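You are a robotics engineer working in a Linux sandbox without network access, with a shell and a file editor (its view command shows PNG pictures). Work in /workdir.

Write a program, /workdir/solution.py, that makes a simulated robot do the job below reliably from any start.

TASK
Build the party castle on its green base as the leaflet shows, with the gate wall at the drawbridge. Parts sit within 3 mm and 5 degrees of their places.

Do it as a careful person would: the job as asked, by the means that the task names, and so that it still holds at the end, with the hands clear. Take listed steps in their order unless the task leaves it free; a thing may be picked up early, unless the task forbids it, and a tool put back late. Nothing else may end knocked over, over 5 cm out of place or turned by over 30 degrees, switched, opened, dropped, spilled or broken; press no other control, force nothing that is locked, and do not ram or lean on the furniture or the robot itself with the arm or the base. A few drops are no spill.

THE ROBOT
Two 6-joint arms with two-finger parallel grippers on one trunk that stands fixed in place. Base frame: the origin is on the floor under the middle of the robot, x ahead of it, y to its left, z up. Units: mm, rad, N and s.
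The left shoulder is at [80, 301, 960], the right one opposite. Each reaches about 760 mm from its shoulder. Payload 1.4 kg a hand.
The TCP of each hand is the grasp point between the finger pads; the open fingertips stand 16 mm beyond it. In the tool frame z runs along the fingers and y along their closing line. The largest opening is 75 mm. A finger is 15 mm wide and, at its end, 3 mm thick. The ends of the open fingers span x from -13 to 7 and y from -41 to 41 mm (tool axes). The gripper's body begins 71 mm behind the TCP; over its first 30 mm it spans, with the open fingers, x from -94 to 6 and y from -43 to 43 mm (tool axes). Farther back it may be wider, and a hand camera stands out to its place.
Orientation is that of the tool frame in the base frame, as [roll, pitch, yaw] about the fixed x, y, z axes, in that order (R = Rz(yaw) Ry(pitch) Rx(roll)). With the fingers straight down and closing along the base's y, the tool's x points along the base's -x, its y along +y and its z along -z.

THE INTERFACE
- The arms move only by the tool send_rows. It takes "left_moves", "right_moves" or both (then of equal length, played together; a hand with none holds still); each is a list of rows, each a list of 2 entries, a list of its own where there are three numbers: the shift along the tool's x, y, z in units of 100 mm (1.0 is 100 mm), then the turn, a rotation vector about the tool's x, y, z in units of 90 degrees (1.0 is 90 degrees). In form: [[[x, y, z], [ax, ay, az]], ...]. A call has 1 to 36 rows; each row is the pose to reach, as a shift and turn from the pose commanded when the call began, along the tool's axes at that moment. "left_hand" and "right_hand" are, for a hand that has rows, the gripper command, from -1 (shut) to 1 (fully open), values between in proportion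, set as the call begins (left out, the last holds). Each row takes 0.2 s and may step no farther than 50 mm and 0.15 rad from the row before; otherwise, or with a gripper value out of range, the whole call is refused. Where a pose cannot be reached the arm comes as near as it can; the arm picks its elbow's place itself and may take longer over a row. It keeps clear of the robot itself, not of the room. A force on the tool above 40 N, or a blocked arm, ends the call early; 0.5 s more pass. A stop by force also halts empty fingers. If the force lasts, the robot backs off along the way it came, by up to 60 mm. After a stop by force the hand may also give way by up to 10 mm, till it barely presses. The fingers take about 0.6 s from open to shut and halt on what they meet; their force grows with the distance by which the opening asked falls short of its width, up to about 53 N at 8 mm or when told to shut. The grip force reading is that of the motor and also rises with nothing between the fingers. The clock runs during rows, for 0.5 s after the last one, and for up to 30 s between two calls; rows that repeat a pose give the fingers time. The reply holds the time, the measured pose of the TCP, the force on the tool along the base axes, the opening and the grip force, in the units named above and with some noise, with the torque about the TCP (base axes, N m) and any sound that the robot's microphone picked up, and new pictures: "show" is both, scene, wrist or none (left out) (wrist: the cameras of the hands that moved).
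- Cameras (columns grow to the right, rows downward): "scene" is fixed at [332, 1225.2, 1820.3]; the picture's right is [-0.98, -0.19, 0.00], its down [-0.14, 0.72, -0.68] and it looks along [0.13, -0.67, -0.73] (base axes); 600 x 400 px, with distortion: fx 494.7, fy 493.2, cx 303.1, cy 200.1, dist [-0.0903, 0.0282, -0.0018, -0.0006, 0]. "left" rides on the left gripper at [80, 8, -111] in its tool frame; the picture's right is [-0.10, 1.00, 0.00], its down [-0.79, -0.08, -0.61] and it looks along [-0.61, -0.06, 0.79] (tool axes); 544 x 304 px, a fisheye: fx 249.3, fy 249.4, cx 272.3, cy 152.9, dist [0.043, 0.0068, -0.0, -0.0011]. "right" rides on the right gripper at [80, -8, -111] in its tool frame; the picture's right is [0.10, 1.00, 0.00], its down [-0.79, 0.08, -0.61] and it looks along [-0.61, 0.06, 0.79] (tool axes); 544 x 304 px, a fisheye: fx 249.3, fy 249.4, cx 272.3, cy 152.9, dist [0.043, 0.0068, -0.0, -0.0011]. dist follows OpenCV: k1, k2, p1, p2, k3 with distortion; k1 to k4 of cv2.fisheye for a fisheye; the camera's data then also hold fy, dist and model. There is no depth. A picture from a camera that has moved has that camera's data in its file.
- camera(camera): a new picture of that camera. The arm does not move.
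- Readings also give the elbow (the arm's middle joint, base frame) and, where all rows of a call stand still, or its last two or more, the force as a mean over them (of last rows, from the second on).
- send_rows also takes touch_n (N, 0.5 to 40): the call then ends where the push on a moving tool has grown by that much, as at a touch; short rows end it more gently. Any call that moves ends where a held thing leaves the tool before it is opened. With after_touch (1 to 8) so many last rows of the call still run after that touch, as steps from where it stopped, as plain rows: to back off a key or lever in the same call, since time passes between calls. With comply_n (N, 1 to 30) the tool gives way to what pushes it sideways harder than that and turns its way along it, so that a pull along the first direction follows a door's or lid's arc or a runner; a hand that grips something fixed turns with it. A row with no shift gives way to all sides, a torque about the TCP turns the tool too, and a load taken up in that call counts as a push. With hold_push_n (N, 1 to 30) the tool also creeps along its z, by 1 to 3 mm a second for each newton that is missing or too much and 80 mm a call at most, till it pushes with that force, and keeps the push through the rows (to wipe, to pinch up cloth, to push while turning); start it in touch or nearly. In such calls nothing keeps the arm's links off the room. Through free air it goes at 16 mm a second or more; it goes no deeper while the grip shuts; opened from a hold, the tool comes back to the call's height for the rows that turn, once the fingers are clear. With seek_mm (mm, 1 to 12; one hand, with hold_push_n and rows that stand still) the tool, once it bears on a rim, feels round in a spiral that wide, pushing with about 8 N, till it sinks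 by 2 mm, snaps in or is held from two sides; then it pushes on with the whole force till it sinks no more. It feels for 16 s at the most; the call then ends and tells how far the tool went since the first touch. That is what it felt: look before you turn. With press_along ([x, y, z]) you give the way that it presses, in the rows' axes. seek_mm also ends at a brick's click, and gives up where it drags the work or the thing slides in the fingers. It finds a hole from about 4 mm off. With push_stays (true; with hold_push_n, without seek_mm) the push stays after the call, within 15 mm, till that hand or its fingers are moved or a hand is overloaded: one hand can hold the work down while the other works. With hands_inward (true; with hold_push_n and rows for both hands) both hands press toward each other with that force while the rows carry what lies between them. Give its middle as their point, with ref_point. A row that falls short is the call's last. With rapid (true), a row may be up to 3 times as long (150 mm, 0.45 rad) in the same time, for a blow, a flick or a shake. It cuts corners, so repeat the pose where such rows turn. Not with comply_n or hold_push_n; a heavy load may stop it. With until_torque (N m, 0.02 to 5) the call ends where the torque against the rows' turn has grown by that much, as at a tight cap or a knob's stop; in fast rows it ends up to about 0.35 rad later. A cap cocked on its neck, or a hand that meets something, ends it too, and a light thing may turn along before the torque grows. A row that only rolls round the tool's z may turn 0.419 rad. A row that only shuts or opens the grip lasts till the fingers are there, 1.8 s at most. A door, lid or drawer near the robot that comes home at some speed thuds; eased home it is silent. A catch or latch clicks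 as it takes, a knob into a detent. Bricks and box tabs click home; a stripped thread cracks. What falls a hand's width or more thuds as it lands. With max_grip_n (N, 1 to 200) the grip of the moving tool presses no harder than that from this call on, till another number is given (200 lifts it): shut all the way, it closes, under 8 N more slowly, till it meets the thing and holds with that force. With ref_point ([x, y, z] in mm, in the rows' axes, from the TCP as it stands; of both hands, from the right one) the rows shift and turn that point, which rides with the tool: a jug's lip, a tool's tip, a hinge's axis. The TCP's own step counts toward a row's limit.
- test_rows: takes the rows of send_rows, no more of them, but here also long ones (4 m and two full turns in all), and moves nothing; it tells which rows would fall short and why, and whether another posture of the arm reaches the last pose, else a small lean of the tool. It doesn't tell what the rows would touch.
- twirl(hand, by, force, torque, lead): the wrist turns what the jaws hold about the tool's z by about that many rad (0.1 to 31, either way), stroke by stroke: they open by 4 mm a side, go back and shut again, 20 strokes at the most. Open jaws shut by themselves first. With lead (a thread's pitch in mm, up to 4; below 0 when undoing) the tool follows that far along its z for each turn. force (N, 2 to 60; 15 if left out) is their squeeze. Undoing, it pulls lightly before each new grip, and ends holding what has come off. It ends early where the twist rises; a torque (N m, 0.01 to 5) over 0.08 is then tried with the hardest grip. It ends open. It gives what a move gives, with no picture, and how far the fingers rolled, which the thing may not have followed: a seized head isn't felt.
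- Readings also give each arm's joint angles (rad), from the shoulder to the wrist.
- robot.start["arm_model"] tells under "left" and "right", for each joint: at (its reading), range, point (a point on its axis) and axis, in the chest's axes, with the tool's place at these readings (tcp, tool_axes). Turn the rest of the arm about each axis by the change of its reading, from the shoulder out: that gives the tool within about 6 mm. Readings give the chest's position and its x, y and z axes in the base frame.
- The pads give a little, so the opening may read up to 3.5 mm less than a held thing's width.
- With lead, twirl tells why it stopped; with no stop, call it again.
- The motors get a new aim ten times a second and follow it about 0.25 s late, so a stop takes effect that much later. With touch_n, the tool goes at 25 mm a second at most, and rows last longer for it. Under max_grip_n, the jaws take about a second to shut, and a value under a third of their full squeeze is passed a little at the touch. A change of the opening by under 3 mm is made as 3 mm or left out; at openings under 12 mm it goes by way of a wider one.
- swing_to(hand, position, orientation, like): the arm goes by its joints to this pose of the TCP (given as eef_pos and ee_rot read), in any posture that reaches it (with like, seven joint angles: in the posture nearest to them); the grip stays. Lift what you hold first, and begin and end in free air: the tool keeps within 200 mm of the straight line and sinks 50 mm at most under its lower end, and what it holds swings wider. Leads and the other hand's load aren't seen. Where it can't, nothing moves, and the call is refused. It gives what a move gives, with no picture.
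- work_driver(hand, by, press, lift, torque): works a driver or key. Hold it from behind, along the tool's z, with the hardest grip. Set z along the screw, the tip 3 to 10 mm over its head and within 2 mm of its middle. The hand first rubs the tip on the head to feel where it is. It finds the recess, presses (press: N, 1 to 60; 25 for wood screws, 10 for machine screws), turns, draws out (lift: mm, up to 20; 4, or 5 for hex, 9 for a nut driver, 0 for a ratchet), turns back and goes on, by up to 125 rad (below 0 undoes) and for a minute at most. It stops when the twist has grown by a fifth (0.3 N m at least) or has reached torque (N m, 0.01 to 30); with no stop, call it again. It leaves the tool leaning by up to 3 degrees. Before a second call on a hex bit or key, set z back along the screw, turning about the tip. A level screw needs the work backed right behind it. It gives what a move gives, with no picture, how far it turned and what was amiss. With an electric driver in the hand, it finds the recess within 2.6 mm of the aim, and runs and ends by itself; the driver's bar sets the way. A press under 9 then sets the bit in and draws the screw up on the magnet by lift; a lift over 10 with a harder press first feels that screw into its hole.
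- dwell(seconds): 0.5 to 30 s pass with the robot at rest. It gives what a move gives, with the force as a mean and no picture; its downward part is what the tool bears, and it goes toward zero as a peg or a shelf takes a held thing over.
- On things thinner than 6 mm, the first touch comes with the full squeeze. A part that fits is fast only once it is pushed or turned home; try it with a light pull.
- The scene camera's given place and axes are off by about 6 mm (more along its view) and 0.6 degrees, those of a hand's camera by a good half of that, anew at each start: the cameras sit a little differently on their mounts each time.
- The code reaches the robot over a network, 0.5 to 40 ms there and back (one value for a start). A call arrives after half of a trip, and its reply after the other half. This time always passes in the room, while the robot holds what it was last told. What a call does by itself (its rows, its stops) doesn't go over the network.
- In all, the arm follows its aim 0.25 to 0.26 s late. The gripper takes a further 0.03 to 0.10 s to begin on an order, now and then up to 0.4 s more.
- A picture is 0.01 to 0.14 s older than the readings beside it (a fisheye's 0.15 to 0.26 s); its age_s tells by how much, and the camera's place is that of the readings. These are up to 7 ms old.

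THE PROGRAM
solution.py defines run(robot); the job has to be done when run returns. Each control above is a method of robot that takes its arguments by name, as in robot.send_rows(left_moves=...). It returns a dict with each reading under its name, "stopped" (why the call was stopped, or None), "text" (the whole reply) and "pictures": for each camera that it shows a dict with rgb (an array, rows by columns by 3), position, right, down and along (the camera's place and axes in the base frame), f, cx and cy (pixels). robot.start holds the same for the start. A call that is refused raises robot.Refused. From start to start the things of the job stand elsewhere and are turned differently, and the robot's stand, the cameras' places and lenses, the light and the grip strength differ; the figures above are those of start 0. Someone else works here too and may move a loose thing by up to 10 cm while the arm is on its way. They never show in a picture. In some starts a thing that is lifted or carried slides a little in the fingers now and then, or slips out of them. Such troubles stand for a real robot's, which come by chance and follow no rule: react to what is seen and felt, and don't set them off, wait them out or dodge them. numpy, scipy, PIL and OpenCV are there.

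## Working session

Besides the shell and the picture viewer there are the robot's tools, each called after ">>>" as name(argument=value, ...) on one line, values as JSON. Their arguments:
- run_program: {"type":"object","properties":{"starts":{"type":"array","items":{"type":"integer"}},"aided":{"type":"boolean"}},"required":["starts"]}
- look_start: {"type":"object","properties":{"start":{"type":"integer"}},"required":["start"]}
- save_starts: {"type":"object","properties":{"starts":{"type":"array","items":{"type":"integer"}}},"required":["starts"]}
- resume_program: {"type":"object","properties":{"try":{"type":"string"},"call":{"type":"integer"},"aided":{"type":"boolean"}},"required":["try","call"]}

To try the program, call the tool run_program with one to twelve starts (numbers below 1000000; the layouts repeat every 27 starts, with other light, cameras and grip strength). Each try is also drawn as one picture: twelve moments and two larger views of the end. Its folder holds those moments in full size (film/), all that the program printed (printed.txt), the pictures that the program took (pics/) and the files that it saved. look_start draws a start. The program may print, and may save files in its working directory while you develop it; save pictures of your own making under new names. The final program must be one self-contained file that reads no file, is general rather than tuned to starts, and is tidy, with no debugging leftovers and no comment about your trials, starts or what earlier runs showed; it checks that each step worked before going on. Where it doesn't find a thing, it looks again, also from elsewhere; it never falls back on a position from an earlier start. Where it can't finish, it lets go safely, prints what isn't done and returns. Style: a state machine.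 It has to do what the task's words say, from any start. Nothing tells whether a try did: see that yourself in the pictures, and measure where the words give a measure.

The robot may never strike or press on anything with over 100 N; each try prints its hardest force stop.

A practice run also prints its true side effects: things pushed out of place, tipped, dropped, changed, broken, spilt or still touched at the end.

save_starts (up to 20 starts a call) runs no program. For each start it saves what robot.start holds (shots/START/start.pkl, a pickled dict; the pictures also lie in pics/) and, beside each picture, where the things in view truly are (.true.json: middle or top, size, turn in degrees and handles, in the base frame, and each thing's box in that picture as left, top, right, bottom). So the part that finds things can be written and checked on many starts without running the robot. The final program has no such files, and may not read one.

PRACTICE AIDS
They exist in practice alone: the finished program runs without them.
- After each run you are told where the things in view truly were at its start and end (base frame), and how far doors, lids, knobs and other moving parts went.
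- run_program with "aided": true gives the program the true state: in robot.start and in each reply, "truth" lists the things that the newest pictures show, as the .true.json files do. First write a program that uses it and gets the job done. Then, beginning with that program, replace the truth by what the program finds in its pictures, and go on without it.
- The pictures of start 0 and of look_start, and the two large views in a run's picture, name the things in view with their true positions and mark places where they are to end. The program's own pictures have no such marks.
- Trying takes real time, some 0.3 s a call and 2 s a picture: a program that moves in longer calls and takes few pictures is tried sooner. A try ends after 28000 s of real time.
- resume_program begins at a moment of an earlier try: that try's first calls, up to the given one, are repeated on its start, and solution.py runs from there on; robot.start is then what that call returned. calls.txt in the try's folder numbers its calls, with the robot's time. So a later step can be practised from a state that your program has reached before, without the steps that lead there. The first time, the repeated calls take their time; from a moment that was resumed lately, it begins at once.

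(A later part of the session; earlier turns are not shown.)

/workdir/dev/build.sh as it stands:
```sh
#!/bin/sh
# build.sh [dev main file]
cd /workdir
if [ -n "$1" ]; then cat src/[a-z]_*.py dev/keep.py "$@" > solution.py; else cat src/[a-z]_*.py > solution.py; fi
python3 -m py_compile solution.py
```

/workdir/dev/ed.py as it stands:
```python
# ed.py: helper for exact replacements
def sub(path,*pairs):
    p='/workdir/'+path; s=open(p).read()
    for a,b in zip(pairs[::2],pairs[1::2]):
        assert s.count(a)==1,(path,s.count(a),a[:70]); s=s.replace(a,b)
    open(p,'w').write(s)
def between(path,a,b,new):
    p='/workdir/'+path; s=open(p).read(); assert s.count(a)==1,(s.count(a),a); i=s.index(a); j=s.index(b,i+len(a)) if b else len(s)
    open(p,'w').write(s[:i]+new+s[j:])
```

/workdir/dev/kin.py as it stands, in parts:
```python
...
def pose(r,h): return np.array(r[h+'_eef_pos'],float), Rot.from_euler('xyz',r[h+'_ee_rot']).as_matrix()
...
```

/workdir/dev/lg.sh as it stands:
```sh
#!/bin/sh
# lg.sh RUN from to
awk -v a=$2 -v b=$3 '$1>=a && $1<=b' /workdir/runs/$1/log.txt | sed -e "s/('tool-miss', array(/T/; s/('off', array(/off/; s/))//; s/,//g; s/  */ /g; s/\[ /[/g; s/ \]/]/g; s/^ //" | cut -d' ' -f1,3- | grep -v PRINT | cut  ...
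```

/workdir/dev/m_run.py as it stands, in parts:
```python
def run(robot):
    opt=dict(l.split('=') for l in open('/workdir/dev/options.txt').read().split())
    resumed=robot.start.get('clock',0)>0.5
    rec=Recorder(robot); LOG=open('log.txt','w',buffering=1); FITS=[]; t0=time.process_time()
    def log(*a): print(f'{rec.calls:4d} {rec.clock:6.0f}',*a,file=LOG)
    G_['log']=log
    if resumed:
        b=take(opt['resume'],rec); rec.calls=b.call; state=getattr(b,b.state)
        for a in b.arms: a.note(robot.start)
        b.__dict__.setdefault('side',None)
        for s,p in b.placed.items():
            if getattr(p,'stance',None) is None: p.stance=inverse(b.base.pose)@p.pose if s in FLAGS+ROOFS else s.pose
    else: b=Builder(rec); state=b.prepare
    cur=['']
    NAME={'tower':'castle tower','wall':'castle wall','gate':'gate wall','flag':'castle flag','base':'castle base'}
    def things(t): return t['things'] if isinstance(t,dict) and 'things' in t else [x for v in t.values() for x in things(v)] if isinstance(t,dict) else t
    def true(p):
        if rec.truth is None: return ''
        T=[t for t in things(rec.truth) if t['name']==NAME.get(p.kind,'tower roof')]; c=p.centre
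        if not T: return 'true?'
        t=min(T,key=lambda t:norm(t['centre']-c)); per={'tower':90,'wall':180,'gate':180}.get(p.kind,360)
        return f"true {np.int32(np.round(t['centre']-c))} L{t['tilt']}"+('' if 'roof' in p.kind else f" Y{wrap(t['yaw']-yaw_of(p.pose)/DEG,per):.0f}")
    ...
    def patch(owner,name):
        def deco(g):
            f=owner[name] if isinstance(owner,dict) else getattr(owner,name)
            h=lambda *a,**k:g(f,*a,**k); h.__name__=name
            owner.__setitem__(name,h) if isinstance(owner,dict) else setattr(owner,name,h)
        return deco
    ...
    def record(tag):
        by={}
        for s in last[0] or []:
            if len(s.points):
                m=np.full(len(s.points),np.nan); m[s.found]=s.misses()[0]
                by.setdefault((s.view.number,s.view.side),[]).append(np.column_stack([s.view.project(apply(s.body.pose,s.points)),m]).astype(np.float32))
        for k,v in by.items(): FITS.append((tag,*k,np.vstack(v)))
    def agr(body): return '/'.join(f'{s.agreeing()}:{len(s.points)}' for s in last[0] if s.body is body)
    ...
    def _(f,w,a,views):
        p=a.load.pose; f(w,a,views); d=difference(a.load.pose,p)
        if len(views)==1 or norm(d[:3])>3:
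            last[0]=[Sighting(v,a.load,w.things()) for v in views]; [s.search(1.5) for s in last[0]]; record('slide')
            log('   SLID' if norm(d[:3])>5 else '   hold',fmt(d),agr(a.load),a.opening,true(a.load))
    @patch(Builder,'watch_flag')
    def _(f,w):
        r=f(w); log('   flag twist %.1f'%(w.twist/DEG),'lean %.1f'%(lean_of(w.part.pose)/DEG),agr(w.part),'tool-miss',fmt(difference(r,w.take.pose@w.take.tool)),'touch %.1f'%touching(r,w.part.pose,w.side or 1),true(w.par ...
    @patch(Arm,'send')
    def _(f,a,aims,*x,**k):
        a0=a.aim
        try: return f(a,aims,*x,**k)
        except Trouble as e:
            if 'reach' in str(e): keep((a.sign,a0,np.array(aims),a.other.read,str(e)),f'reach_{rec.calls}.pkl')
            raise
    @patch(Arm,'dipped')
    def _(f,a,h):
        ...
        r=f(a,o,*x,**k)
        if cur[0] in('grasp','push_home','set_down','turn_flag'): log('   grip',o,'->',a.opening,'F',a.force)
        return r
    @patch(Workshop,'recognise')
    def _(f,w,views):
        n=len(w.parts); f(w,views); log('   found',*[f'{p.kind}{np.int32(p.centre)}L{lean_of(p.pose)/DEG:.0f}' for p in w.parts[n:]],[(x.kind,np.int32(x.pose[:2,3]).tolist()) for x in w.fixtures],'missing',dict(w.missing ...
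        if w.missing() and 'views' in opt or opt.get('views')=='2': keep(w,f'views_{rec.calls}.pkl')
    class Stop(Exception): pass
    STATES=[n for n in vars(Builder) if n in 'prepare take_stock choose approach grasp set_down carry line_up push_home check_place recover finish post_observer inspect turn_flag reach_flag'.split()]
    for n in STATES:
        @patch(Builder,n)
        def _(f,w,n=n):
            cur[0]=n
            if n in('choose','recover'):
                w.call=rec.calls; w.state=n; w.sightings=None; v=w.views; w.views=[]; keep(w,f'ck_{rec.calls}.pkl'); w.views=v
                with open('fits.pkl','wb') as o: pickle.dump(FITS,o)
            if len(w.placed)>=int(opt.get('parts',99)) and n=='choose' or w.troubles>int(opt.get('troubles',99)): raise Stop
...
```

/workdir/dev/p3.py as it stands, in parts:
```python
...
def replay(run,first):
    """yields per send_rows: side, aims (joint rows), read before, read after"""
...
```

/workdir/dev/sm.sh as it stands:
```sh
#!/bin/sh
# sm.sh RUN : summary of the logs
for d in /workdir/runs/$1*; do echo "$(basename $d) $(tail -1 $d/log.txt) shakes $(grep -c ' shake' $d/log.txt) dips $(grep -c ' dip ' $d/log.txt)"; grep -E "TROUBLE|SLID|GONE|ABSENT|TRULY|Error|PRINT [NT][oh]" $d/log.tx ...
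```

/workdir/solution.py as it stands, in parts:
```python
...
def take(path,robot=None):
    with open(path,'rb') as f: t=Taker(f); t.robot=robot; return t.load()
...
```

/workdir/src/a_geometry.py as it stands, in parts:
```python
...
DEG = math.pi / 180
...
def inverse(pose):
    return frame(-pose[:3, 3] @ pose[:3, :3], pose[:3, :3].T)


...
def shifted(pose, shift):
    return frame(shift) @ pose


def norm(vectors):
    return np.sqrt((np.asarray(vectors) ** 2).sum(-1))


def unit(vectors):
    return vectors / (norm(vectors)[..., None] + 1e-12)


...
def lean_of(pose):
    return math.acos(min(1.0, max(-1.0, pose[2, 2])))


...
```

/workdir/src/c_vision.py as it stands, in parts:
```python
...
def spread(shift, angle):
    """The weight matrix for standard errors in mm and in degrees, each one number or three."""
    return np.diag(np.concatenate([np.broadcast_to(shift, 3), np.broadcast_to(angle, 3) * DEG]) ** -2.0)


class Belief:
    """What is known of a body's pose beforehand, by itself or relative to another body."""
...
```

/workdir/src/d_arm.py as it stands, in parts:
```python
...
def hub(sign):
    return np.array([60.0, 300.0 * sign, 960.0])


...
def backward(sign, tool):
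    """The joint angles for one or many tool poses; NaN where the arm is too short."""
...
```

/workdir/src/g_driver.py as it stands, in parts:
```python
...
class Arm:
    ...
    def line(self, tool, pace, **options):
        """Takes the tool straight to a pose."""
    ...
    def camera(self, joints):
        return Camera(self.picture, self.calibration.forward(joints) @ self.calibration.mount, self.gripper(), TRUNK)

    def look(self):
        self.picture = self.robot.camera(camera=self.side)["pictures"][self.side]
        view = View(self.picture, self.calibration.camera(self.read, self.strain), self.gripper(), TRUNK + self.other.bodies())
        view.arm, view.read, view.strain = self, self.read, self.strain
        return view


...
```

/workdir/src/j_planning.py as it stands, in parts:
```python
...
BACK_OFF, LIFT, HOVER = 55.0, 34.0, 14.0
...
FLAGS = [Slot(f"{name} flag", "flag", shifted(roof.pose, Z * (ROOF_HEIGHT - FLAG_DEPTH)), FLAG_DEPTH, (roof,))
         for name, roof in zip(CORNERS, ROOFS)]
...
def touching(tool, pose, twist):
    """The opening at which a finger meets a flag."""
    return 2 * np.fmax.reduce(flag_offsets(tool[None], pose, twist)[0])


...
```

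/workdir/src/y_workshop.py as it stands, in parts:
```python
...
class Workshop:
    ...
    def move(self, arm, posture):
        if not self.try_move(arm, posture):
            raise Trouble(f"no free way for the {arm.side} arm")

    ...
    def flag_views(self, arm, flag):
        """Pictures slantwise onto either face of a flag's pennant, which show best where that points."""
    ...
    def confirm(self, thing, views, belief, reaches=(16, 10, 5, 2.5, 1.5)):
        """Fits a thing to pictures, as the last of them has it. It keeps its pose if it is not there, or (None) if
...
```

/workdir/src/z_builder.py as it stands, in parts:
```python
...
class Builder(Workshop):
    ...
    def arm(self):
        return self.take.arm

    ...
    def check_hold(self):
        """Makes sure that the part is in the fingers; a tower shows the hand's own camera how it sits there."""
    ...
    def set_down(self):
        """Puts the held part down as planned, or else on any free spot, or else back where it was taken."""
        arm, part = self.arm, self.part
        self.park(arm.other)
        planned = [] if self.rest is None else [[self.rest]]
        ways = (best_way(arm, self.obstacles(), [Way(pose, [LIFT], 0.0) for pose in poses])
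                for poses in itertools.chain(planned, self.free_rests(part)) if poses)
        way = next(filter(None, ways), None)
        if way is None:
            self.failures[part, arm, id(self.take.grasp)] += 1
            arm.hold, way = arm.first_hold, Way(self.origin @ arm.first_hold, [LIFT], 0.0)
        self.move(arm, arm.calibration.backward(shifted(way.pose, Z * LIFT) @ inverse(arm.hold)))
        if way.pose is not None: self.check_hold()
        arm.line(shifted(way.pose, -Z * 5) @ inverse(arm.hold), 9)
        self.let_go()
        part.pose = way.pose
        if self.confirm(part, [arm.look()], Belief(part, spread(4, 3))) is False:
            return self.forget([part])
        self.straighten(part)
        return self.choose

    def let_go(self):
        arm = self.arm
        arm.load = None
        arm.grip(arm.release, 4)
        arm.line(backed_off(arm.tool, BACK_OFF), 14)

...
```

```bash
cd /workdir && cat > /tmp/e.py <<'EOF'
exec(open('dev/ed.py').read())
between('src/z_builder.py','''        if way is None:
            self.failures[part, arm, id(self.take.grasp)] += 1
            arm.hold, way =''','''        if self.confirm(part, [arm.look()], Belief(part, spread(4, 3))) is False:''','''        if way:
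            self.move(arm, arm.calibration.backward(shifted(way.pose, Z * LIFT) @ inverse(arm.hold)))
            self.check_hold()
            rest, tool = way.pose, way.pose @ inverse(arm.hold)
        else:
            self.failures[part, arm, id(self.take.grasp)] += 1
            rest, tool = self.origin @ arm.first_hold, self.origin
            self.move(arm, arm.calibration.backward(shifted(tool, Z * self.take.lift)))
        arm.line(shifted(tool, -Z * 5), 9)
        self.let_go()
        part.pose = rest
''')
sub('dev/m_run.py',"        b.__dict__.setdefault('side',None)\n","        for k,v in dict(unchecked=[],excess=None,origin=None).items(): b.__dict__.setdefault(k,v)\n",
 "touching(r,w.part.pose,w.side or 1)","touching(r,w.part.pose,w.excess)",
 "inspect turn_flag reach_flag'","inspect turn_flag reach_flag check_flag'",
 "    @patch(Arm,'send')","""    @patch(Builder,'look_at_flag')
    def _(f,w,views):
        r=f(w,views)
        if cur[0]=='check_flag': record('flag'); log('   look',w.slot.name,len(views),'twist %.1f'%(w.twist/DEG),'lean %.1f'%(lean_of(w.part.pose)/DEG),'share %.2f'%r,agr(w.part),true(w.part),*[np.round(unit(v.pose[:3,3]-w.part.centre)@w.part.pose[:3,:3],1) for v in views])
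        return r
    @patch(Arm,'send')""")
EOF
python3 /tmp/e.py && dev/build.sh dev/m_run.py && cat dev/env.py dev/replay.py && ls runs | tail -20
```

```text
import glob,json
for _f in sorted(glob.glob(__import__('os').environ.get('SRC','/workdir/src')+'/[a-z]_*.py'))+['/workdir/dev/keep.py']: exec(compile(open(_f).read(),_f,'exec'),globals())
KIND={'castle base':'base','castle tower':'tower','castle wall':'wall','gate wall':'gate','castle flag':'flag'}
def truth(start):
    T={}
    for c in ['scene','left','right']:
        for t in json.load(open(f'/workdir/shots/{start%27}/pics/000_{c}.true.json'))['things']: T[(t['name'],tuple(t['centre']))]=t
    for t in T.values(): t['kind']=KIND.get(t['name']) or ('blue roof' if t['centre'][1]>0 else 'purple roof')
    return sorted(T.values(),key=lambda t:(t['kind'],t['centre'][0]))
exec(open('/workdir/dev/env.py').read())
import re
class Run:
    def __init__(s,name):
        s.r=r='/workdir/runs/'+name
        pics=sorted((p for p in glob.glob(r+'/pics/*.png') if not os.path.basename(p).startswith('000_')),key=lambda p:int(os.path.basename(p).split('_')[0]))
        calls=[int(l.split()[0]) for l in open(r+'/calls.txt') if l.split()[-1]=='camera']; s.M=dict(zip(calls[::-1],pics[::-1]))
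        s.log=open(r+'/log.txt').read().splitlines(); s.cks=sorted(int(re.findall(r'ck_(\d+)',p)[0]) for p in glob.glob(r+'/ck_*.pkl'))
    def ck(s,n): return take(f'{s.r}/ck_{n}.pkl')
    def marks(s,word): return [int(l.split()[0]) for l in s.log if l.split()[2:3]==[word]]
    def view(s,n,b):
        p=s.M[n]; a=b.arms['right' in os.path.basename(p)]; d=json.load(open(p[:-3]+'json')); d['rgb']=cv2.imread(p)[:,:,::-1]
        a.read=a.aim=backward(a.sign,camera_pose(d)@inverse(a.given_mount)); a.picture=d
        v=View(d,a.calibration.camera(a.read,a.strain),a.gripper(),TRUNK+a.other.bodies()); v.arm,v.read,v.strain,v.number=a,a.read,a.strain,n
        return v
031_start95
031_start98
032_start110
032_start113
033_start123
033_start126
033_start129
033_start133
033_start134
034_start141
034_start149
034_start150
034_start152
034_start153
034_start155
034_start156
034_start160
034_start161
035_start141
036_start156
```

```bash
cd /workdir && cat > dev/t60.py <<'EOF'
exec(open('/workdir/dev/replay.py').read())
for r in sys.argv[1:]:
    b=take(f'/workdir/runs/{r}/end.pkl')
    for a in b.arms: a.read=a.aim=a.parked
    for s in FLAGS:
        if s not in b.placed: continue
        flag=b.placed[s]; out=[]
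        for arm in sorted(b.arms,key=lambda arm:norm(flag.centre-hub(arm.sign))):
            def lf(arm,postures):
                p=next(postures,None)
                if p is None: out.append('none'); return []
                e=arm.camera(p).pose[:3,3]-flag.centre; out.append(f'{arm.side[0]}{np.round(unit(e)@flag.pose[:3,:3],1)}{norm(e):.0f}'); return []
            b.look_from=lf; b.park=lambda a:0
            b.flag_views(arm,flag)
        print(r[4:],s.name[:11],*out)
EOF
python3 dev/t60.py 034_start141 034_start149 034_start150 034_start152 034_start161 | sed 's/  */ /g'
```

```text
start141 front left l[ 0.2 -0.5 0.9]272 l[0.6 0.4 0.7]209 r[ 0.8 -0.5 0.4]249 r[0.4 0.5 0.8]258
start141 front right l[ 0.3 -0.5 0.8]251 l[0.4 0.5 0.8]191 r[ 0.4 -0.4 0.8]192 r[0.3 0.5 0.8]226
start141 back right r[ 0.1 -0.5 0.9]211 r[0.3 0.5 0.8]219 l[ 0.4 -0.5 0.8]270 l[0.6 0.3 0.7]189
start141 back left f r[ 0.4 -0.5 0.8]198 r[0.2 0.5 0.9]267 l[ 0.5 -0.5 0.7]223 l[0.8 0.2 0.5]202
start149 front left l[ 0.1 -0.5 0.9]192 l[0.3 0.5 0.8]187 r[ 0.5 -0.5 0.7]271 r[0.3 0.5 0.8]235
start149 front right l[ 0.3 -0.5 0.8]282 l[0.4 0.5 0.8]189 r[ 0.3 -0.5 0.9]239 r[0.3 0.5 0.8]231
start149 back right r[ 0.4 -0.5 0.8]210 r[0.2 0.5 0.9]253 l[ 0.1 -0.5 0.9]277 l[ 0.4 -0. 0.9]220
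start149 back left f l[ 0.4 -0.5 0.8]216 l[0.7 0. 0.7]202 r[ 0.7 -0.5 0.5]257 r[0.7 0.5 0.6]225
start150 front left l[ 0. -0.5 0.9]225 l[-0.1 0.4 0.9]204 r[ 0.2 -0.5 0.9]261 r[0.4 0.5 0.8]207
start150 front right r[ 0.2 -0.5 0.9]237 r[0.2 0.5 0.9]203 l[-0. -0.5 0.9]266 l[-0.1 0.4 0.9]222
start150 back right r[ 0.2 -0.5 0.8]250 r[0.2 0.5 0.9]205 l[-0.1 -0.4 0.9]250 l[-0.8 0.4 0.5]184
start150 back left f l[ 0.1 -0.5 0.9]247 l[-0.5 0.5 0.7]187 r[ 0.2 -0.5 0.9]243 r[0.7 0.4 0.6]204
start152 front left l[-0. -0.5 0.9]203 l[-0. 0.3 0.9]187 r[ 0.1 -0.5 0.9]216 r[0.8 0.4 0.3]229
start152 front right l[-0. -0.5 0.9]262 l[-0.6 0.5 0.6]238 r[ 0.3 -0.5 0.8]256 r[0.6 0.5 0.7]248
start152 back right l[ 0. -0.5 0.9]221 l[-0.9 0.2 0.3]209 r[ 0. -0.5 0.9]265 r[0.9 0. 0.4]194
start152 back left f l[ 0. -0.4 0.9]214 l[-0.1 0. 1. ]216 r[ 0.8 -0.5 0.4]269 r[ 0.6 -0.2 0.8]269
start161 front left l[ 0.1 -0.5 0.9]217 l[-0.1 0.5 0.9]235 r[ 0.3 -0.5 0.8]246 r[0.8 0.5 0.4]225
start161 front right l[ 0. -0.5 0.9]223 l[-0.1 0.5 0.9]193 r[ 0.1 -0.5 0.9]219 r[0.3 0.5 0.8]228
start161 back right l[ 0.2 -0.5 0.9]192 l[-0.1 0.1 1. ]249 r[ 0.3 -0.5 0.8]259 r[0.8 0.4 0.4]188
start161 back left f l[ 0.3 -0.5 0.8]200 l[-0.1 0.3 0.9]203 r[ 0.6 -0.5 0.7]275 r[0.8 0.5 0.4]237
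```

>>> run_program(starts=[188,163], aided=true)

```text
start 188: the program ran to its end; ended at 1372 s after 866 calls; force stops 0; side effects: none; picture: runs/037_start188/film.png
truly, at the start (base frame, mm): castle base middle [400.0, 100.0, 739.0], turned -90.0 degrees; castle tower middle [351.0, 648.0, 785.0], turned 94.0 degrees; castle wall middle [411.0, -155.0, 770.0], turned -90.0 degrees; tower roof middle [285.0, 500.0, 766.0], turned -90.0 degrees; castle flag middle [287.0, 313.0, 769.0], turned -90.0 degrees; castle tower middle [393.0, 475.0, 794.0], turned 87.0 degrees; castle wall middle [287.0, -155.0, 770.0], turned -90.0 degrees; tower roof middle [229.0, -143.0, 764.0], turned 174.0 degrees; castle flag middle [349.0, 313.0, 769.0], turned -90.0 degrees; castle tower middle [507.0, 609.0, 785.0], turned 83.0 degrees; castle wall middle [473.0, -155.0, 770.0], turned -90.0 degrees; tower roof middle [259.0, -360.0, 763.0], turned -68.0 degrees; castle flag middle [411.0, 313.0, 769.0], turned -90.0 degrees; castle tower middle [570.0, 414.0, 779.0], turned -168.0 degrees; gate wall middle [349.0, -155.0, 778.0], turned -90.0 degrees; tower roof middle [219.0, 409.0, 762.0], turned -173.0 degrees
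truly, at the end (base frame, mm): castle base middle [400.0, 100.0, 739.0], turned -90.0 degrees; castle tower middle [335.0, 30.0, 795.0], turned 90.0 degrees; castle wall middle [404.0, 170.0, 779.0], turned 0.0 degrees; tower roof middle [335.0, 31.0, 867.0], turned 118.0 degrees; castle flag middle [334.0, 154.0, 904.0], turned -90.0 degrees; castle tower middle [335.0, 170.0, 795.0], turned 0.0 degrees; castle wall middle [475.0, 101.0, 779.0], turned -90.0 degrees; tower roof middle [334.0, 171.0, 867.0], turned -116.0 degrees; castle flag middle [335.0, 14.0, 904.0], turned -89.0 degrees; castle tower middle [475.0, 170.0, 795.0], turned -90.0 degrees; castle wall middle [405.0, 29.0, 779.0], turned 180.0 degrees; tower roof middle [475.0, 29.0, 867.0], turned 34.0 degrees; castle flag middle [474.0, 153.0, 904.0], turned -91.0 degrees; castle tower middle [476.0, 30.0, 795.0], turned 180.0 degrees; gate wall middle [334.0, 101.0, 787.0], turned -90.0 degrees; tower roof middle [474.0, 170.0, 867.0], turned -118.0 degrees
16 placed

start 163: the program ran to its end; ended at 1561 s after 989 calls; force stops 0; side effects: none; picture: runs/037_start163/film.png
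truly, at the start (base frame, mm): castle base middle [514.0, 89.0, 739.0], turned -110.0 degrees; castle tower middle [444.0, 639.0, 785.0], turned 105.0 degrees; castle wall middle [567.0, -152.0, 770.0], turned -89.0 degrees; tower roof middle [460.0, 527.0, 766.0], turned 61.0 degrees; castle flag middle [437.0, 313.0, 769.0], turned -90.0 degrees; castle tower middle [535.0, 415.0, 794.0], turned -94.0 degrees; castle wall middle [443.0, -155.0, 770.0], turned -89.0 degrees; tower roof middle [400.0, -289.0, 766.0], turned -7.0 degrees; castle flag middle [499.0, 313.0, 769.0], turned -90.0 degrees; castle tower middle [608.0, 603.0, 785.0], turned 53.0 degrees; castle wall middle [629.0, -151.0, 770.0], turned -89.0 degrees; tower roof middle [369.0, -176.0, 757.0], turned -2.0 degrees; castle flag middle [561.0, 313.0, 769.0], turned -90.0 degrees; castle tower middle [707.0, 479.0, 785.0], turned 78.0 degrees; gate wall middle [505.0, -154.0, 778.0], turned -89.0 degrees; tower roof middle [370.0, 339.0, 762.0], turned 121.0 degrees
truly, at the end (base frame, mm): castle base middle [514.0, 89.0, 739.0], turned -110.0 degrees; castle tower middle [609.0, 128.0, 795.0], turned 70.0 degrees; castle wall middle [584.0, 62.0, 779.0], turned -110.0 degrees; tower roof middle [609.0, 128.0, 867.0], turned -5.0 degrees; castle flag middle [554.0, -18.0, 904.0], turned -113.0 degrees; castle tower middle [477.0, 177.0, 795.0], turned 160.0 degrees; castle wall middle [542.0, 153.0, 779.0], turned -20.0 degrees; tower roof middle [561.0, -3.0, 867.0], turned -115.0 degrees; castle flag middle [471.0, 161.0, 905.0], turned -110.0 degrees; castle tower middle [560.0, -3.0, 795.0], turned -20.0 degrees; castle wall middle [493.0, 22.0, 779.0], turned 159.0 degrees; tower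 roof middle [477.0, 177.0, 867.0], turned -11.0 degrees; castle flag middle [422.0, 30.0, 904.0], turned -110.0 degrees; castle tower middle [428.0, 46.0, 795.0], turned 70.0 degrees; gate wall middle [453.0, 111.0, 787.0], turned -111.0 degrees; tower roof middle [428.0, 46.0, 867.0], turned 9.0 degrees
16 placed
```

```bash
cd /workdir && dev/sm.sh 037 && for s in 188 163; do grep -E "look |flag twist|REACH_FLAG|TURN_FLAG" runs/037_start$s/log.txt | sed 's/  */ /g' | cut -c1-170; done
```

```text
037_start163  989   1561 END placed 16 troubles 1 cpu 155 shakes 57 dips 18
 407 653 TRULY MOVED castle wall [584. 62. 779.]
 653 1019 TROUBLE the back right roof doesn't go in
 721 1130 SLID [ 2.9 8.5 -1. 6.3 -1.4 1.4] 26:37/66:82 4.2 true [ 5 -1 1] L9 Y1
037_start188  866   1372 END placed 16 troubles 0 cpu 145 shakes 49 dips 17
 541 854 ABSENT back left tower 0:0/1:60 [-0. 0. 0. -0. -0.1 -0. ] true [-10 6 0] L0 Y1
 544 857 ABSENT back left tower 0:0/0:53 [-0. 0. 0. -0. -0.1 -0.1] true [-10 6 0] L0 Y1
 547 859 ABSENT back left tower 0:0/0:55 [ 0. 0. 0. -0. 0. 0.] true [-10 6 0] L0 Y1
 833 1292 look front left flag 2 twist -0.0 lean 3.6 share 0.90 0:96/0:93 true [-8 3 0] L3 Y1 [-0. -0.4 0.9] [-0.1 0.4 0.9]
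 837 1303 look front right flag 2 twist 3.0 lean 3.4 share 0.90 0:63/0:93 true [-7 4 0] L3 Y1 [ 0.1 -0.5 0.9] [0.1 0.5 0.9]
 837 1303 REACH_FLAG
 842 1317 flag twist 3.6 lean 3.1 89:104 tool-miss [-4.5 -3.7 56.1 -0. -0.2 0.4] touch nan true [-7 3 1] L3 Y-0
 843 1319 TURN_FLAG
 844 1319 flag twist 3.1 lean 3.3 92:104 tool-miss [-1.4 -0.1 0.2 0.1 -0.1 0. ] touch 33.9 true [-6 4 0] L3 Y0
 848 1326 flag twist 0.6 lean 2.7 98:105 tool-miss [-1.2 0. 0.3 -0.1 -0. 0. ] touch 29.3 true [-7 4 0] L4 Y1
 856 1344 look front right flag 2 twist 0.4 lean 3.6 share 0.83 0:92/0:93 true [-6 4 0] L4 Y1 [-0. -0.5 0.9] [-0.1 0.4 0.9]
 860 1351 look back right flag 2 twist -1.2 lean 4.0 share 0.93 92:94/87:99 true [ -8 146 1] L3 Y1 [-0.1 -0.4 0.9] [-0.5 0.3 0.8]
 864 1364 look back left flag 2 twist -1.3 lean 3.6 share 0.85 0:93/0:109 true [-8 5 0] L3 Y1 [ 0.1 -0.5 0.9] [0.1 0.2 1. ]
 928 1435 look front left flag 2 twist 0.4 lean 1.3 share 0.88 0:95/0:98 true [ 6 -2 1] L1 Y-0 [ 0. -0.5 0.9] [0.4 0.3 0.9]
 932 1442 look front right flag 2 twist -0.2 lean 3.5 share 0.95 91:93/65:71 true [ 6 -1 1] L4 Y0 [ 0.1 -0.4 0.9] [-0.2 0.2 1. ]
 938 1455 look back right flag 2 twist -1.7 lean 3.5 share 0.75 0:95/4:104 true [ 5 -1 0] L4 Y-1 [ 0.1 -0.5 0.9] [0.8 0.5 0.4]
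 944 1469 look back left flag 2 twist -19.9 lean 3.3 share 0.79 0:107/0:74 true [-122 44 2] L1 Y20 [ 0.3 -0.5 0.8] [ 0.6 -0. 0.8]
 944 1469 REACH_FLAG
 949 1481 flag twist -18.8 lean 2.6 0:82 tool-miss [-19.5 -19.6 48.7 -0.1 -0. 0.3] touch nan true [-121 44 1] L1 Y19
 950 1484 TURN_FLAG
 951 1484 flag twist -19.2 lean 4.2 97:107 tool-miss [ 0.4 -1.7 6.6 0.3 -0.5 -0.4] touch 40.2 true [-121 44 1] L1 Y19
 955 1490 flag twist -17.0 lean 3.7 79:86 tool-miss [ 0.2 -0.7 6.7 0.3 -0.6 -0.1] touch 36.1 true [-122 44 1] L1 Y17
 959 1498 flag twist -0.6 lean 3.6 97:106 tool-miss [ 0.1 -0.1 6.6 0.3 -0.7 -0.2] touch 24.9 true [-126 46 1] L1 Y0
 963 1505 flag twist -0.7 lean 3.5 96:106 tool-miss [-0. 0.4 6.6 0.3 -0.7 -0.1] touch 24.1 true [-126 46 0] L1 Y0
 967 1512 flag twist -0.7 lean 3.7 94:106 tool-miss [-0.2 0.9 6.7 0.3 -0.7 -0.1] touch 24.1 true [-126 46 0] L1 Y0
 971 1519 flag twist -0.9 lean 3.7 97:106 tool-miss [-0.2 1.3 6.6 0.3 -0.7 0. ] touch 23.5 true [-126 46 0] L1 Y0
 975 1526 flag twist -0.9 lean 3.7 98:106 tool-miss [-0.3 1.3 6.4 0.3 -0.8 -0. ] touch 23.3 true [-126 46 0] L1 Y1
 979 1534 flag twist -0.9 lean 3.8 97:106 tool-miss [-0.5 1.6 6.1 0.3 -0.8 -0. ] touch 22.8 true [-126 46 0] L1 Y1
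 987 1553 look back left flag 2 twist 0.9 lean 3.6 share 0.93 0:95/0:33 true [-127 48 1] L1 Y-1 [ 0.1 -0.5 0.9] [-0.2 0.1 1. ]
```

```bash
cd /workdir && dev/lg.sh 037_start188 535 560 150 | head -30; python3 dev/ov.py 037_start188 541 -s 2
```

```text
535 castle base 27:37/127:160 [0.4 -0.3 -0.] part 44:82/50:65 cam 1.3 1.3 true [-8 5 -1] L3
535 miss [-2.17 0.71 -0.42 -0.05 -0.09] h 11.0 hold [-1.3 -0. -0.9 -0.3 2.3 0.1]
536 shake [4 6]
538 castle base 22:33/129:157 [0.4 -0.1 -0.1] part 38:82/47:69 cam 1.0 1.1 true [-8 4 -1] L4
538 miss [-0.42 -0.03 -0.51 -0.53 -1.64] h 11.1 hold [-1.3 -0.1 -1. -0.1 2.2 0.1]
539 dip F [-1.4 2.3 1.4]
541 ABSENT back left tower 0:0/1:60 [-0. 0. 0. -0. -0.1 -0.] true [-10 6 0] L0 Y1
541 castle base 27:38/130:160 [0.1 -0.2 -0.1] part 43:81/33:69 cam 1.1 1.6 off [-1.2 -0.3 3. 2.4 -0.8 -1.7] true [-7 7 2] L2
541 PUSH_HOME
544 ABSENT back left tower 0:0/0:53 [-0. 0. 0. -0. -0.1 -0.1] true [-10 6 0] L0 Y1
544 castle base 26:38/130:160 [0.1 -0.1 0.1] part 39:81/42:67 cam 0.4 1.6 off [-0. 0.6 1.5 -0.6 0.3 -0.4] true [-9 5 0] L3
547 ABSENT back left tower 0:0/0:55 [0. 0. 0. -0. 0. 0.] true [-10 6 0] L0 Y1
547 castle base 26:38/128:160 [-0.2 -0. -0.] part 38:81/39:67 cam 1.3 1.5 off [0.3 0.2 1.3 -0.7 0.1 0.2] true [-8 5 0] L1
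548 grip 72.0 -> 71.4 F [-0.9 1.1 2.5]
549 CHECK_PLACE
551 castle base 18:22/129:164 [-0.2 -0.3 -0.] part 73:92/71:93 cam 0.8 1.4 off [0.2 0.2 0.7 -1.1 -0.1 -0.4] true [-8 5 0] L0
551 CHOOSE
551 INSPECT
```

```bash
cd /workdir && cat src/c_vision.py
```

```text
# ---------------------------------------------------------------- pictures and fitting


def ramp(values, level, width):
    return np.clip((values - level) / width + 0.5, 0, 1)


def likeness(colours, paint):
    """How much colours look like a paint (a row of PAINT_TABLE, or one for each), from 0 to 1."""
    red, blue, least, most, stray, darkest, brightest = np.moveaxis(paint, -1, 0)
    logs = np.log(np.maximum(colours, 0) + 4)
    a, b = logs[..., 0] - logs[..., 1], logs[..., 2] - logs[..., 1]
    size = np.hypot(red, blue)
    depth, aside = (a * red + b * blue) / size, abs(a * blue - b * red) / size
    light = (colours[..., 0] + colours[..., 1] + colours[..., 2]) / 3
    soft = 0.04 + 0.2 * size
    return (ramp(depth, least * size, soft) * ramp(-depth, -most * size, soft) * ramp(-aside, -stray, 0.7 * stray)
            * ramp(light, darkest, 20) * ramp(-light, -brightest, 30))


class Body:
    """A shape, or a camera, at a pose."""

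    def __init__(self, pose, shape=None):
        self.pose, self.shape = pose, shape

    def hides(self, eye, points, grow=0.0):
        back = inverse(self.pose)
        return self.shape.hides(apply(back, eye), apply(back, points), grow)

    def distance(self, points):
        return self.shape.distance((points - self.pose[:3, 3]) @ self.pose[:3, :3])

    @property
    def centre(self):
        return apply(self.pose, self.shape.centre)

    @property
    def corners(self):
        return apply(self.pose, self.shape.corners)


def camera_pose(picture):
    left, _, right = np.linalg.svd(np.array([picture["right"], picture["down"], picture["along"]], float).T)
    return frame(picture["position"], left @ right)


class Camera(Body):
    """A hand's fisheye camera at a pose; `gripper` is the hand in the camera's own frame."""

    def __init__(self, picture, pose, gripper, screens=()):
        super().__init__(pose)
        self.size = np.array(np.shape(picture["rgb"])[1::-1])
        self.focal = np.array([picture["f"], picture["fy"]])
        self.middle = np.array([picture["cx"], picture["cy"]])
        self.lens = np.asarray(picture["dist"], float)
        self.gripper, self.screens = gripper, list(screens)

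    def stretch(self, angle):
        square = angle * angle
        return 1 + square * (self.lens[0] + square * (self.lens[1] + square * (self.lens[2] + square * self.lens[3])))

    def project(self, points):
        local = (np.asarray(points, float) - self.pose[:3, 3]) @ self.pose[:3, :3]
        radius = np.hypot(local[..., 0], local[..., 1]) + 1e-9
        angle = np.minimum(np.arctan2(radius, local[..., 2]), 1.6)
        return local[..., :2] * (angle * self.stretch(angle) / radius)[..., None] * self.focal + self.middle

    def local_rays(self, pixels):
        flat = (np.asarray(pixels, float) - self.middle) / self.focal
        radius = angle = norm(flat) + 1e-12
        for _ in range(5):
            angle = radius / self.stretch(angle)
        return np.concatenate([flat * (np.sin(angle) / radius)[..., None], np.cos(angle)[..., None]], -1)

    def rays(self, pixels):
        return self.local_rays(pixels) @ self.pose[:3, :3].T

    def on_level(self, pixels, height):
        rays = self.rays(pixels)
        return self.pose[:3, 3] + rays * ((height - self.pose[2, 3]) / np.minimum(rays[..., 2], -1e-3))[..., None]

    def contains(self, pixels, border=3):
        inside = ((pixels > border) & (pixels < self.size - 1 - border)).all(-1)
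        return inside & (norm(pixels - self.middle) < 1.08 * self.focal[0])

    def unhidden(self, points, others, grow=2.0):
        """Which points are in the picture with none of the other bodies in front."""
        seen = self.contains(self.project(points))
        eye = self.pose[:3, 3]
        short = points - unit(points - eye) * 2 * grow
        for body in itertools.chain([Body(self.pose @ self.gripper.pose, self.gripper.shape)], self.screens, others):
            if seen.any():
                seen[seen] = ~body.hides(eye, short[seen], grow)
        return seen


class View(Camera):
    """A hand camera's picture, balanced on the gripper's grey."""

    def __init__(self, picture, pose, gripper, screens=()):
        super().__init__(picture, pose, gripper, screens)
        rgb = np.asarray(picture["rgb"], np.float32)
        grey = rgb[-22:-4, 215:330].mean((0, 1)) + 4
        self.image = cv2.GaussianBlur(rgb * (grey.mean() / grey), (0, 0), 0.6)

    def open_pixels(self):
        """The pixels that the camera's own hand leaves free."""
        mask = np.zeros(self.image.shape[:2], np.uint8)
        for solid in self.gripper.shape.solids:
            outline = self.project(apply(self.pose @ self.gripper.pose, solid.skin(15)[0]))
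            cv2.fillConvexPoly(mask, cv2.convexHull(np.round(outline).astype(np.int32)), 1)
        return cv2.dilate(mask, np.ones((7, 7))) == 0

    def shows(self, points):
        pixels = self.project(points)
        columns, rows = np.moveaxis(np.clip(np.round(pixels), 0, self.size - 1).astype(int), -1, 0)
        return self.contains(pixels) & self.open_pixels[rows, columns]

    def colours(self, pixels):
        pixels = np.asarray(pixels, np.float32)
        return cv2.remap(self.image, pixels[..., 0], pixels[..., 1], cv2.INTER_CUBIC, borderMode=cv2.BORDER_REPLICATE)


class Sighting:
    """The edges of one body in one picture: where they should be, and where they are found."""

    def __init__(self, view, body, others=()):
        self.view, self.body = view, body
        eye = apply(inverse(body.pose), view.pose[:3, 3])
        edges = body.shape.visible_edges(eye)
        seen = view.unhidden(apply(body.pose, edges[0]), [other for other in others if other is not body])
        self.points, self.directions, self.outward, self.paints = (values[seen] for values in edges)
        self.found = np.zeros(len(self.points), bool)
        self.normals = np.zeros((len(self.points), 3))

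    def search(self, reach):
        """Looks across each edge, up to `reach` pixels to either side, for the step in colour that belongs to it."""
        if not len(self.points):
            return
        view, pose = self.view, self.body.pose
        pixels, ahead, outside = view.project(apply(pose, [self.points, self.points + 0.1 * self.directions,
                                                           self.points + 0.1 * self.outward]))
        tangent = unit(ahead - pixels)
        across = tangent[:, ::-1] * [1, -1]
        across *= np.sign(((outside - pixels) * across).sum(1))[:, None]
        steps = np.arange(-reach - 2.5, reach + 2.6, 0.5)
        lines = pixels[:, None] + steps[:, None] * across[:, None]
        colours = (view.colours(lines + 0.6 * tangent[:, None]) + view.colours(lines - 0.6 * tangent[:, None])) / 2
        slope = norm(colours[:, 2:] - colours[:, :-2])[:, 3:-3]
        inner, outer, steps = colours[:, :-8], colours[:, 8:], steps[4:-4]
        inside, beyond = self.paints[:, :1], self.paints[:, 1:]
        fitting = np.where(beyond == OUTLINE, 1 - 0.7 * likeness(outer, PAINT_TABLE[inside]),
                           np.where(beyond == DARKER, ramp(inner[..., 1] / (outer[..., 1] + 1), 1.1, 0.12),
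                                    0.3 + 0.7 * likeness(outer, PAINT_TABLE[beyond])))
        merit = likeness(inner, PAINT_TABLE[inside]) * fitting * np.minimum(slope / 12, 1)
        peaks = (slope[:, 1:-1] >= slope[:, 2:]) & (slope[:, 1:-1] > slope[:, :-2]) & (merit[:, 1:-1] > 0.2)
        merit = merit[:, 1:-1] * peaks * np.exp(-(steps[1:-1] / (reach + 1)) ** 2)
        rows, best = np.arange(len(merit)), merit.argmax(1) + 1
        before, peak, after = (slope[rows, best + k] for k in (-1, 0, 1))
        offset = steps[best] + 0.25 * (before - after) / np.minimum(before - 2 * peak + after, -1e-6)
        edge = pixels + across * np.clip(offset, -reach - 1, reach + 1)[:, None]
        self.found = (merit[rows, best - 1] > 0) & view.contains(edge)
        rays = view.local_rays(edge)
        normals = unit(cross(rays, view.local_rays(edge + tangent)))
        self.normals = normals * np.sign((normals * (view.local_rays(edge + across) - rays)).sum(1))[:, None]

    def misses(self):
        """The misses in pixels at the edges found, and how they change with steps of the body and of the camera."""
        points = apply(self.body.pose, self.points[self.found])
        rays = points - self.view.pose[:3, 3]
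        normals = self.normals[self.found] @ self.view.pose[:3, :3].T * (self.view.focal[0] / norm(rays))[:, None]
        return ((normals * rays).sum(1), np.hstack([normals, cross(points - self.body.pose[:3, 3], normals)]),
                -np.hstack([normals, cross(rays, normals)]))

    def agreeing(self, limit=1.0):
        return int((abs(self.misses()[0]) < limit).sum())


def spread(shift, angle):
    """The weight matrix for standard errors in mm and in degrees, each one number or three."""
    return np.diag(np.concatenate([np.broadcast_to(shift, 3), np.broadcast_to(angle, 3) * DEG]) ** -2.0)


class Belief:
    """What is known of a body's pose beforehand, by itself or relative to another body."""

    def __init__(self, body, weight, pose=None, anchor=None):
        self.body, self.weight, self.anchor = body, weight, anchor
        self.pose = body.pose if pose is None else pose

    def miss(self):
        """The miss, and how it changes with a step of each body that it ties."""
        if self.anchor is None:
            return difference(self.body.pose, self.pose), [(self.body, np.eye(6))]
        lever = -np.eye(6)
        lever[:3, 3:] = cross(np.eye(3), self.body.pose[:3, 3] - self.anchor.pose[:3, 3])
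        return difference(self.body.pose, self.anchor.pose @ self.pose), [(self.body, np.eye(6)), (self.anchor, lever)]


def adjust(sightings, beliefs, scale):
    """Moves the bodies that have beliefs so that the edges found fit best; returns each one's covariance."""
    bodies = list(dict.fromkeys(belief.body for belief in beliefs))
    slots = {body: slice(6 * i, 6 * i + 6) for i, body in enumerate(bodies)}
    for _ in range(3):
        normal, gradient = np.zeros((6 * len(bodies),) * 2), np.zeros(6 * len(bodies))
        terms = []
        for belief in beliefs:
            miss, slopes = belief.miss()
            terms.append((miss, [(body, slope, belief.weight @ slope) for body, slope in slopes]))
        for sighting in sightings:
            miss, by_body, by_view = sighting.misses()
            weight = (1 / (1 + (miss / scale) ** 2) / (1.5 * scale) ** 2)[:, None]
            terms.append((miss, [(sighting.body, by_body, weight * by_body), (sighting.view, by_view, weight * by_view)]))
        for miss, slopes in terms:
            slopes = [entry for entry in slopes if entry[0] in slots]
            for body, _, weighted in slopes:
                gradient[slots[body]] += weighted.T @ miss
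                for other, slope, _ in slopes:
                    normal[slots[body], slots[other]] += weighted.T @ slope
        covariance = np.linalg.inv(normal)
        step = -covariance @ gradient
        for body, slot in slots.items():
            body.pose = nudge(body.pose, step[slot])
    return {body: covariance[slot, slot] for body, slot in slots.items()}


def fit(views, bodies, beliefs, others=(), reaches=(8, 4, 2, 1.5)):
    """Fits bodies (and cameras) to pictures, from coarse to fine; returns the sightings and the covariances."""
    everything = list(dict.fromkeys([*bodies, *others]))
    for stage, reach in enumerate(reaches):
        if stage == 0 or reaches[stage - 1] > 3:
            sightings = [Sighting(view, body, everything) for view in views for body in bodies]
        for sighting in sightings:
            sighting.search(reach)
        covariances = adjust(sightings, beliefs, max(0.35, reach / 4))
    return sightings, covariances
```

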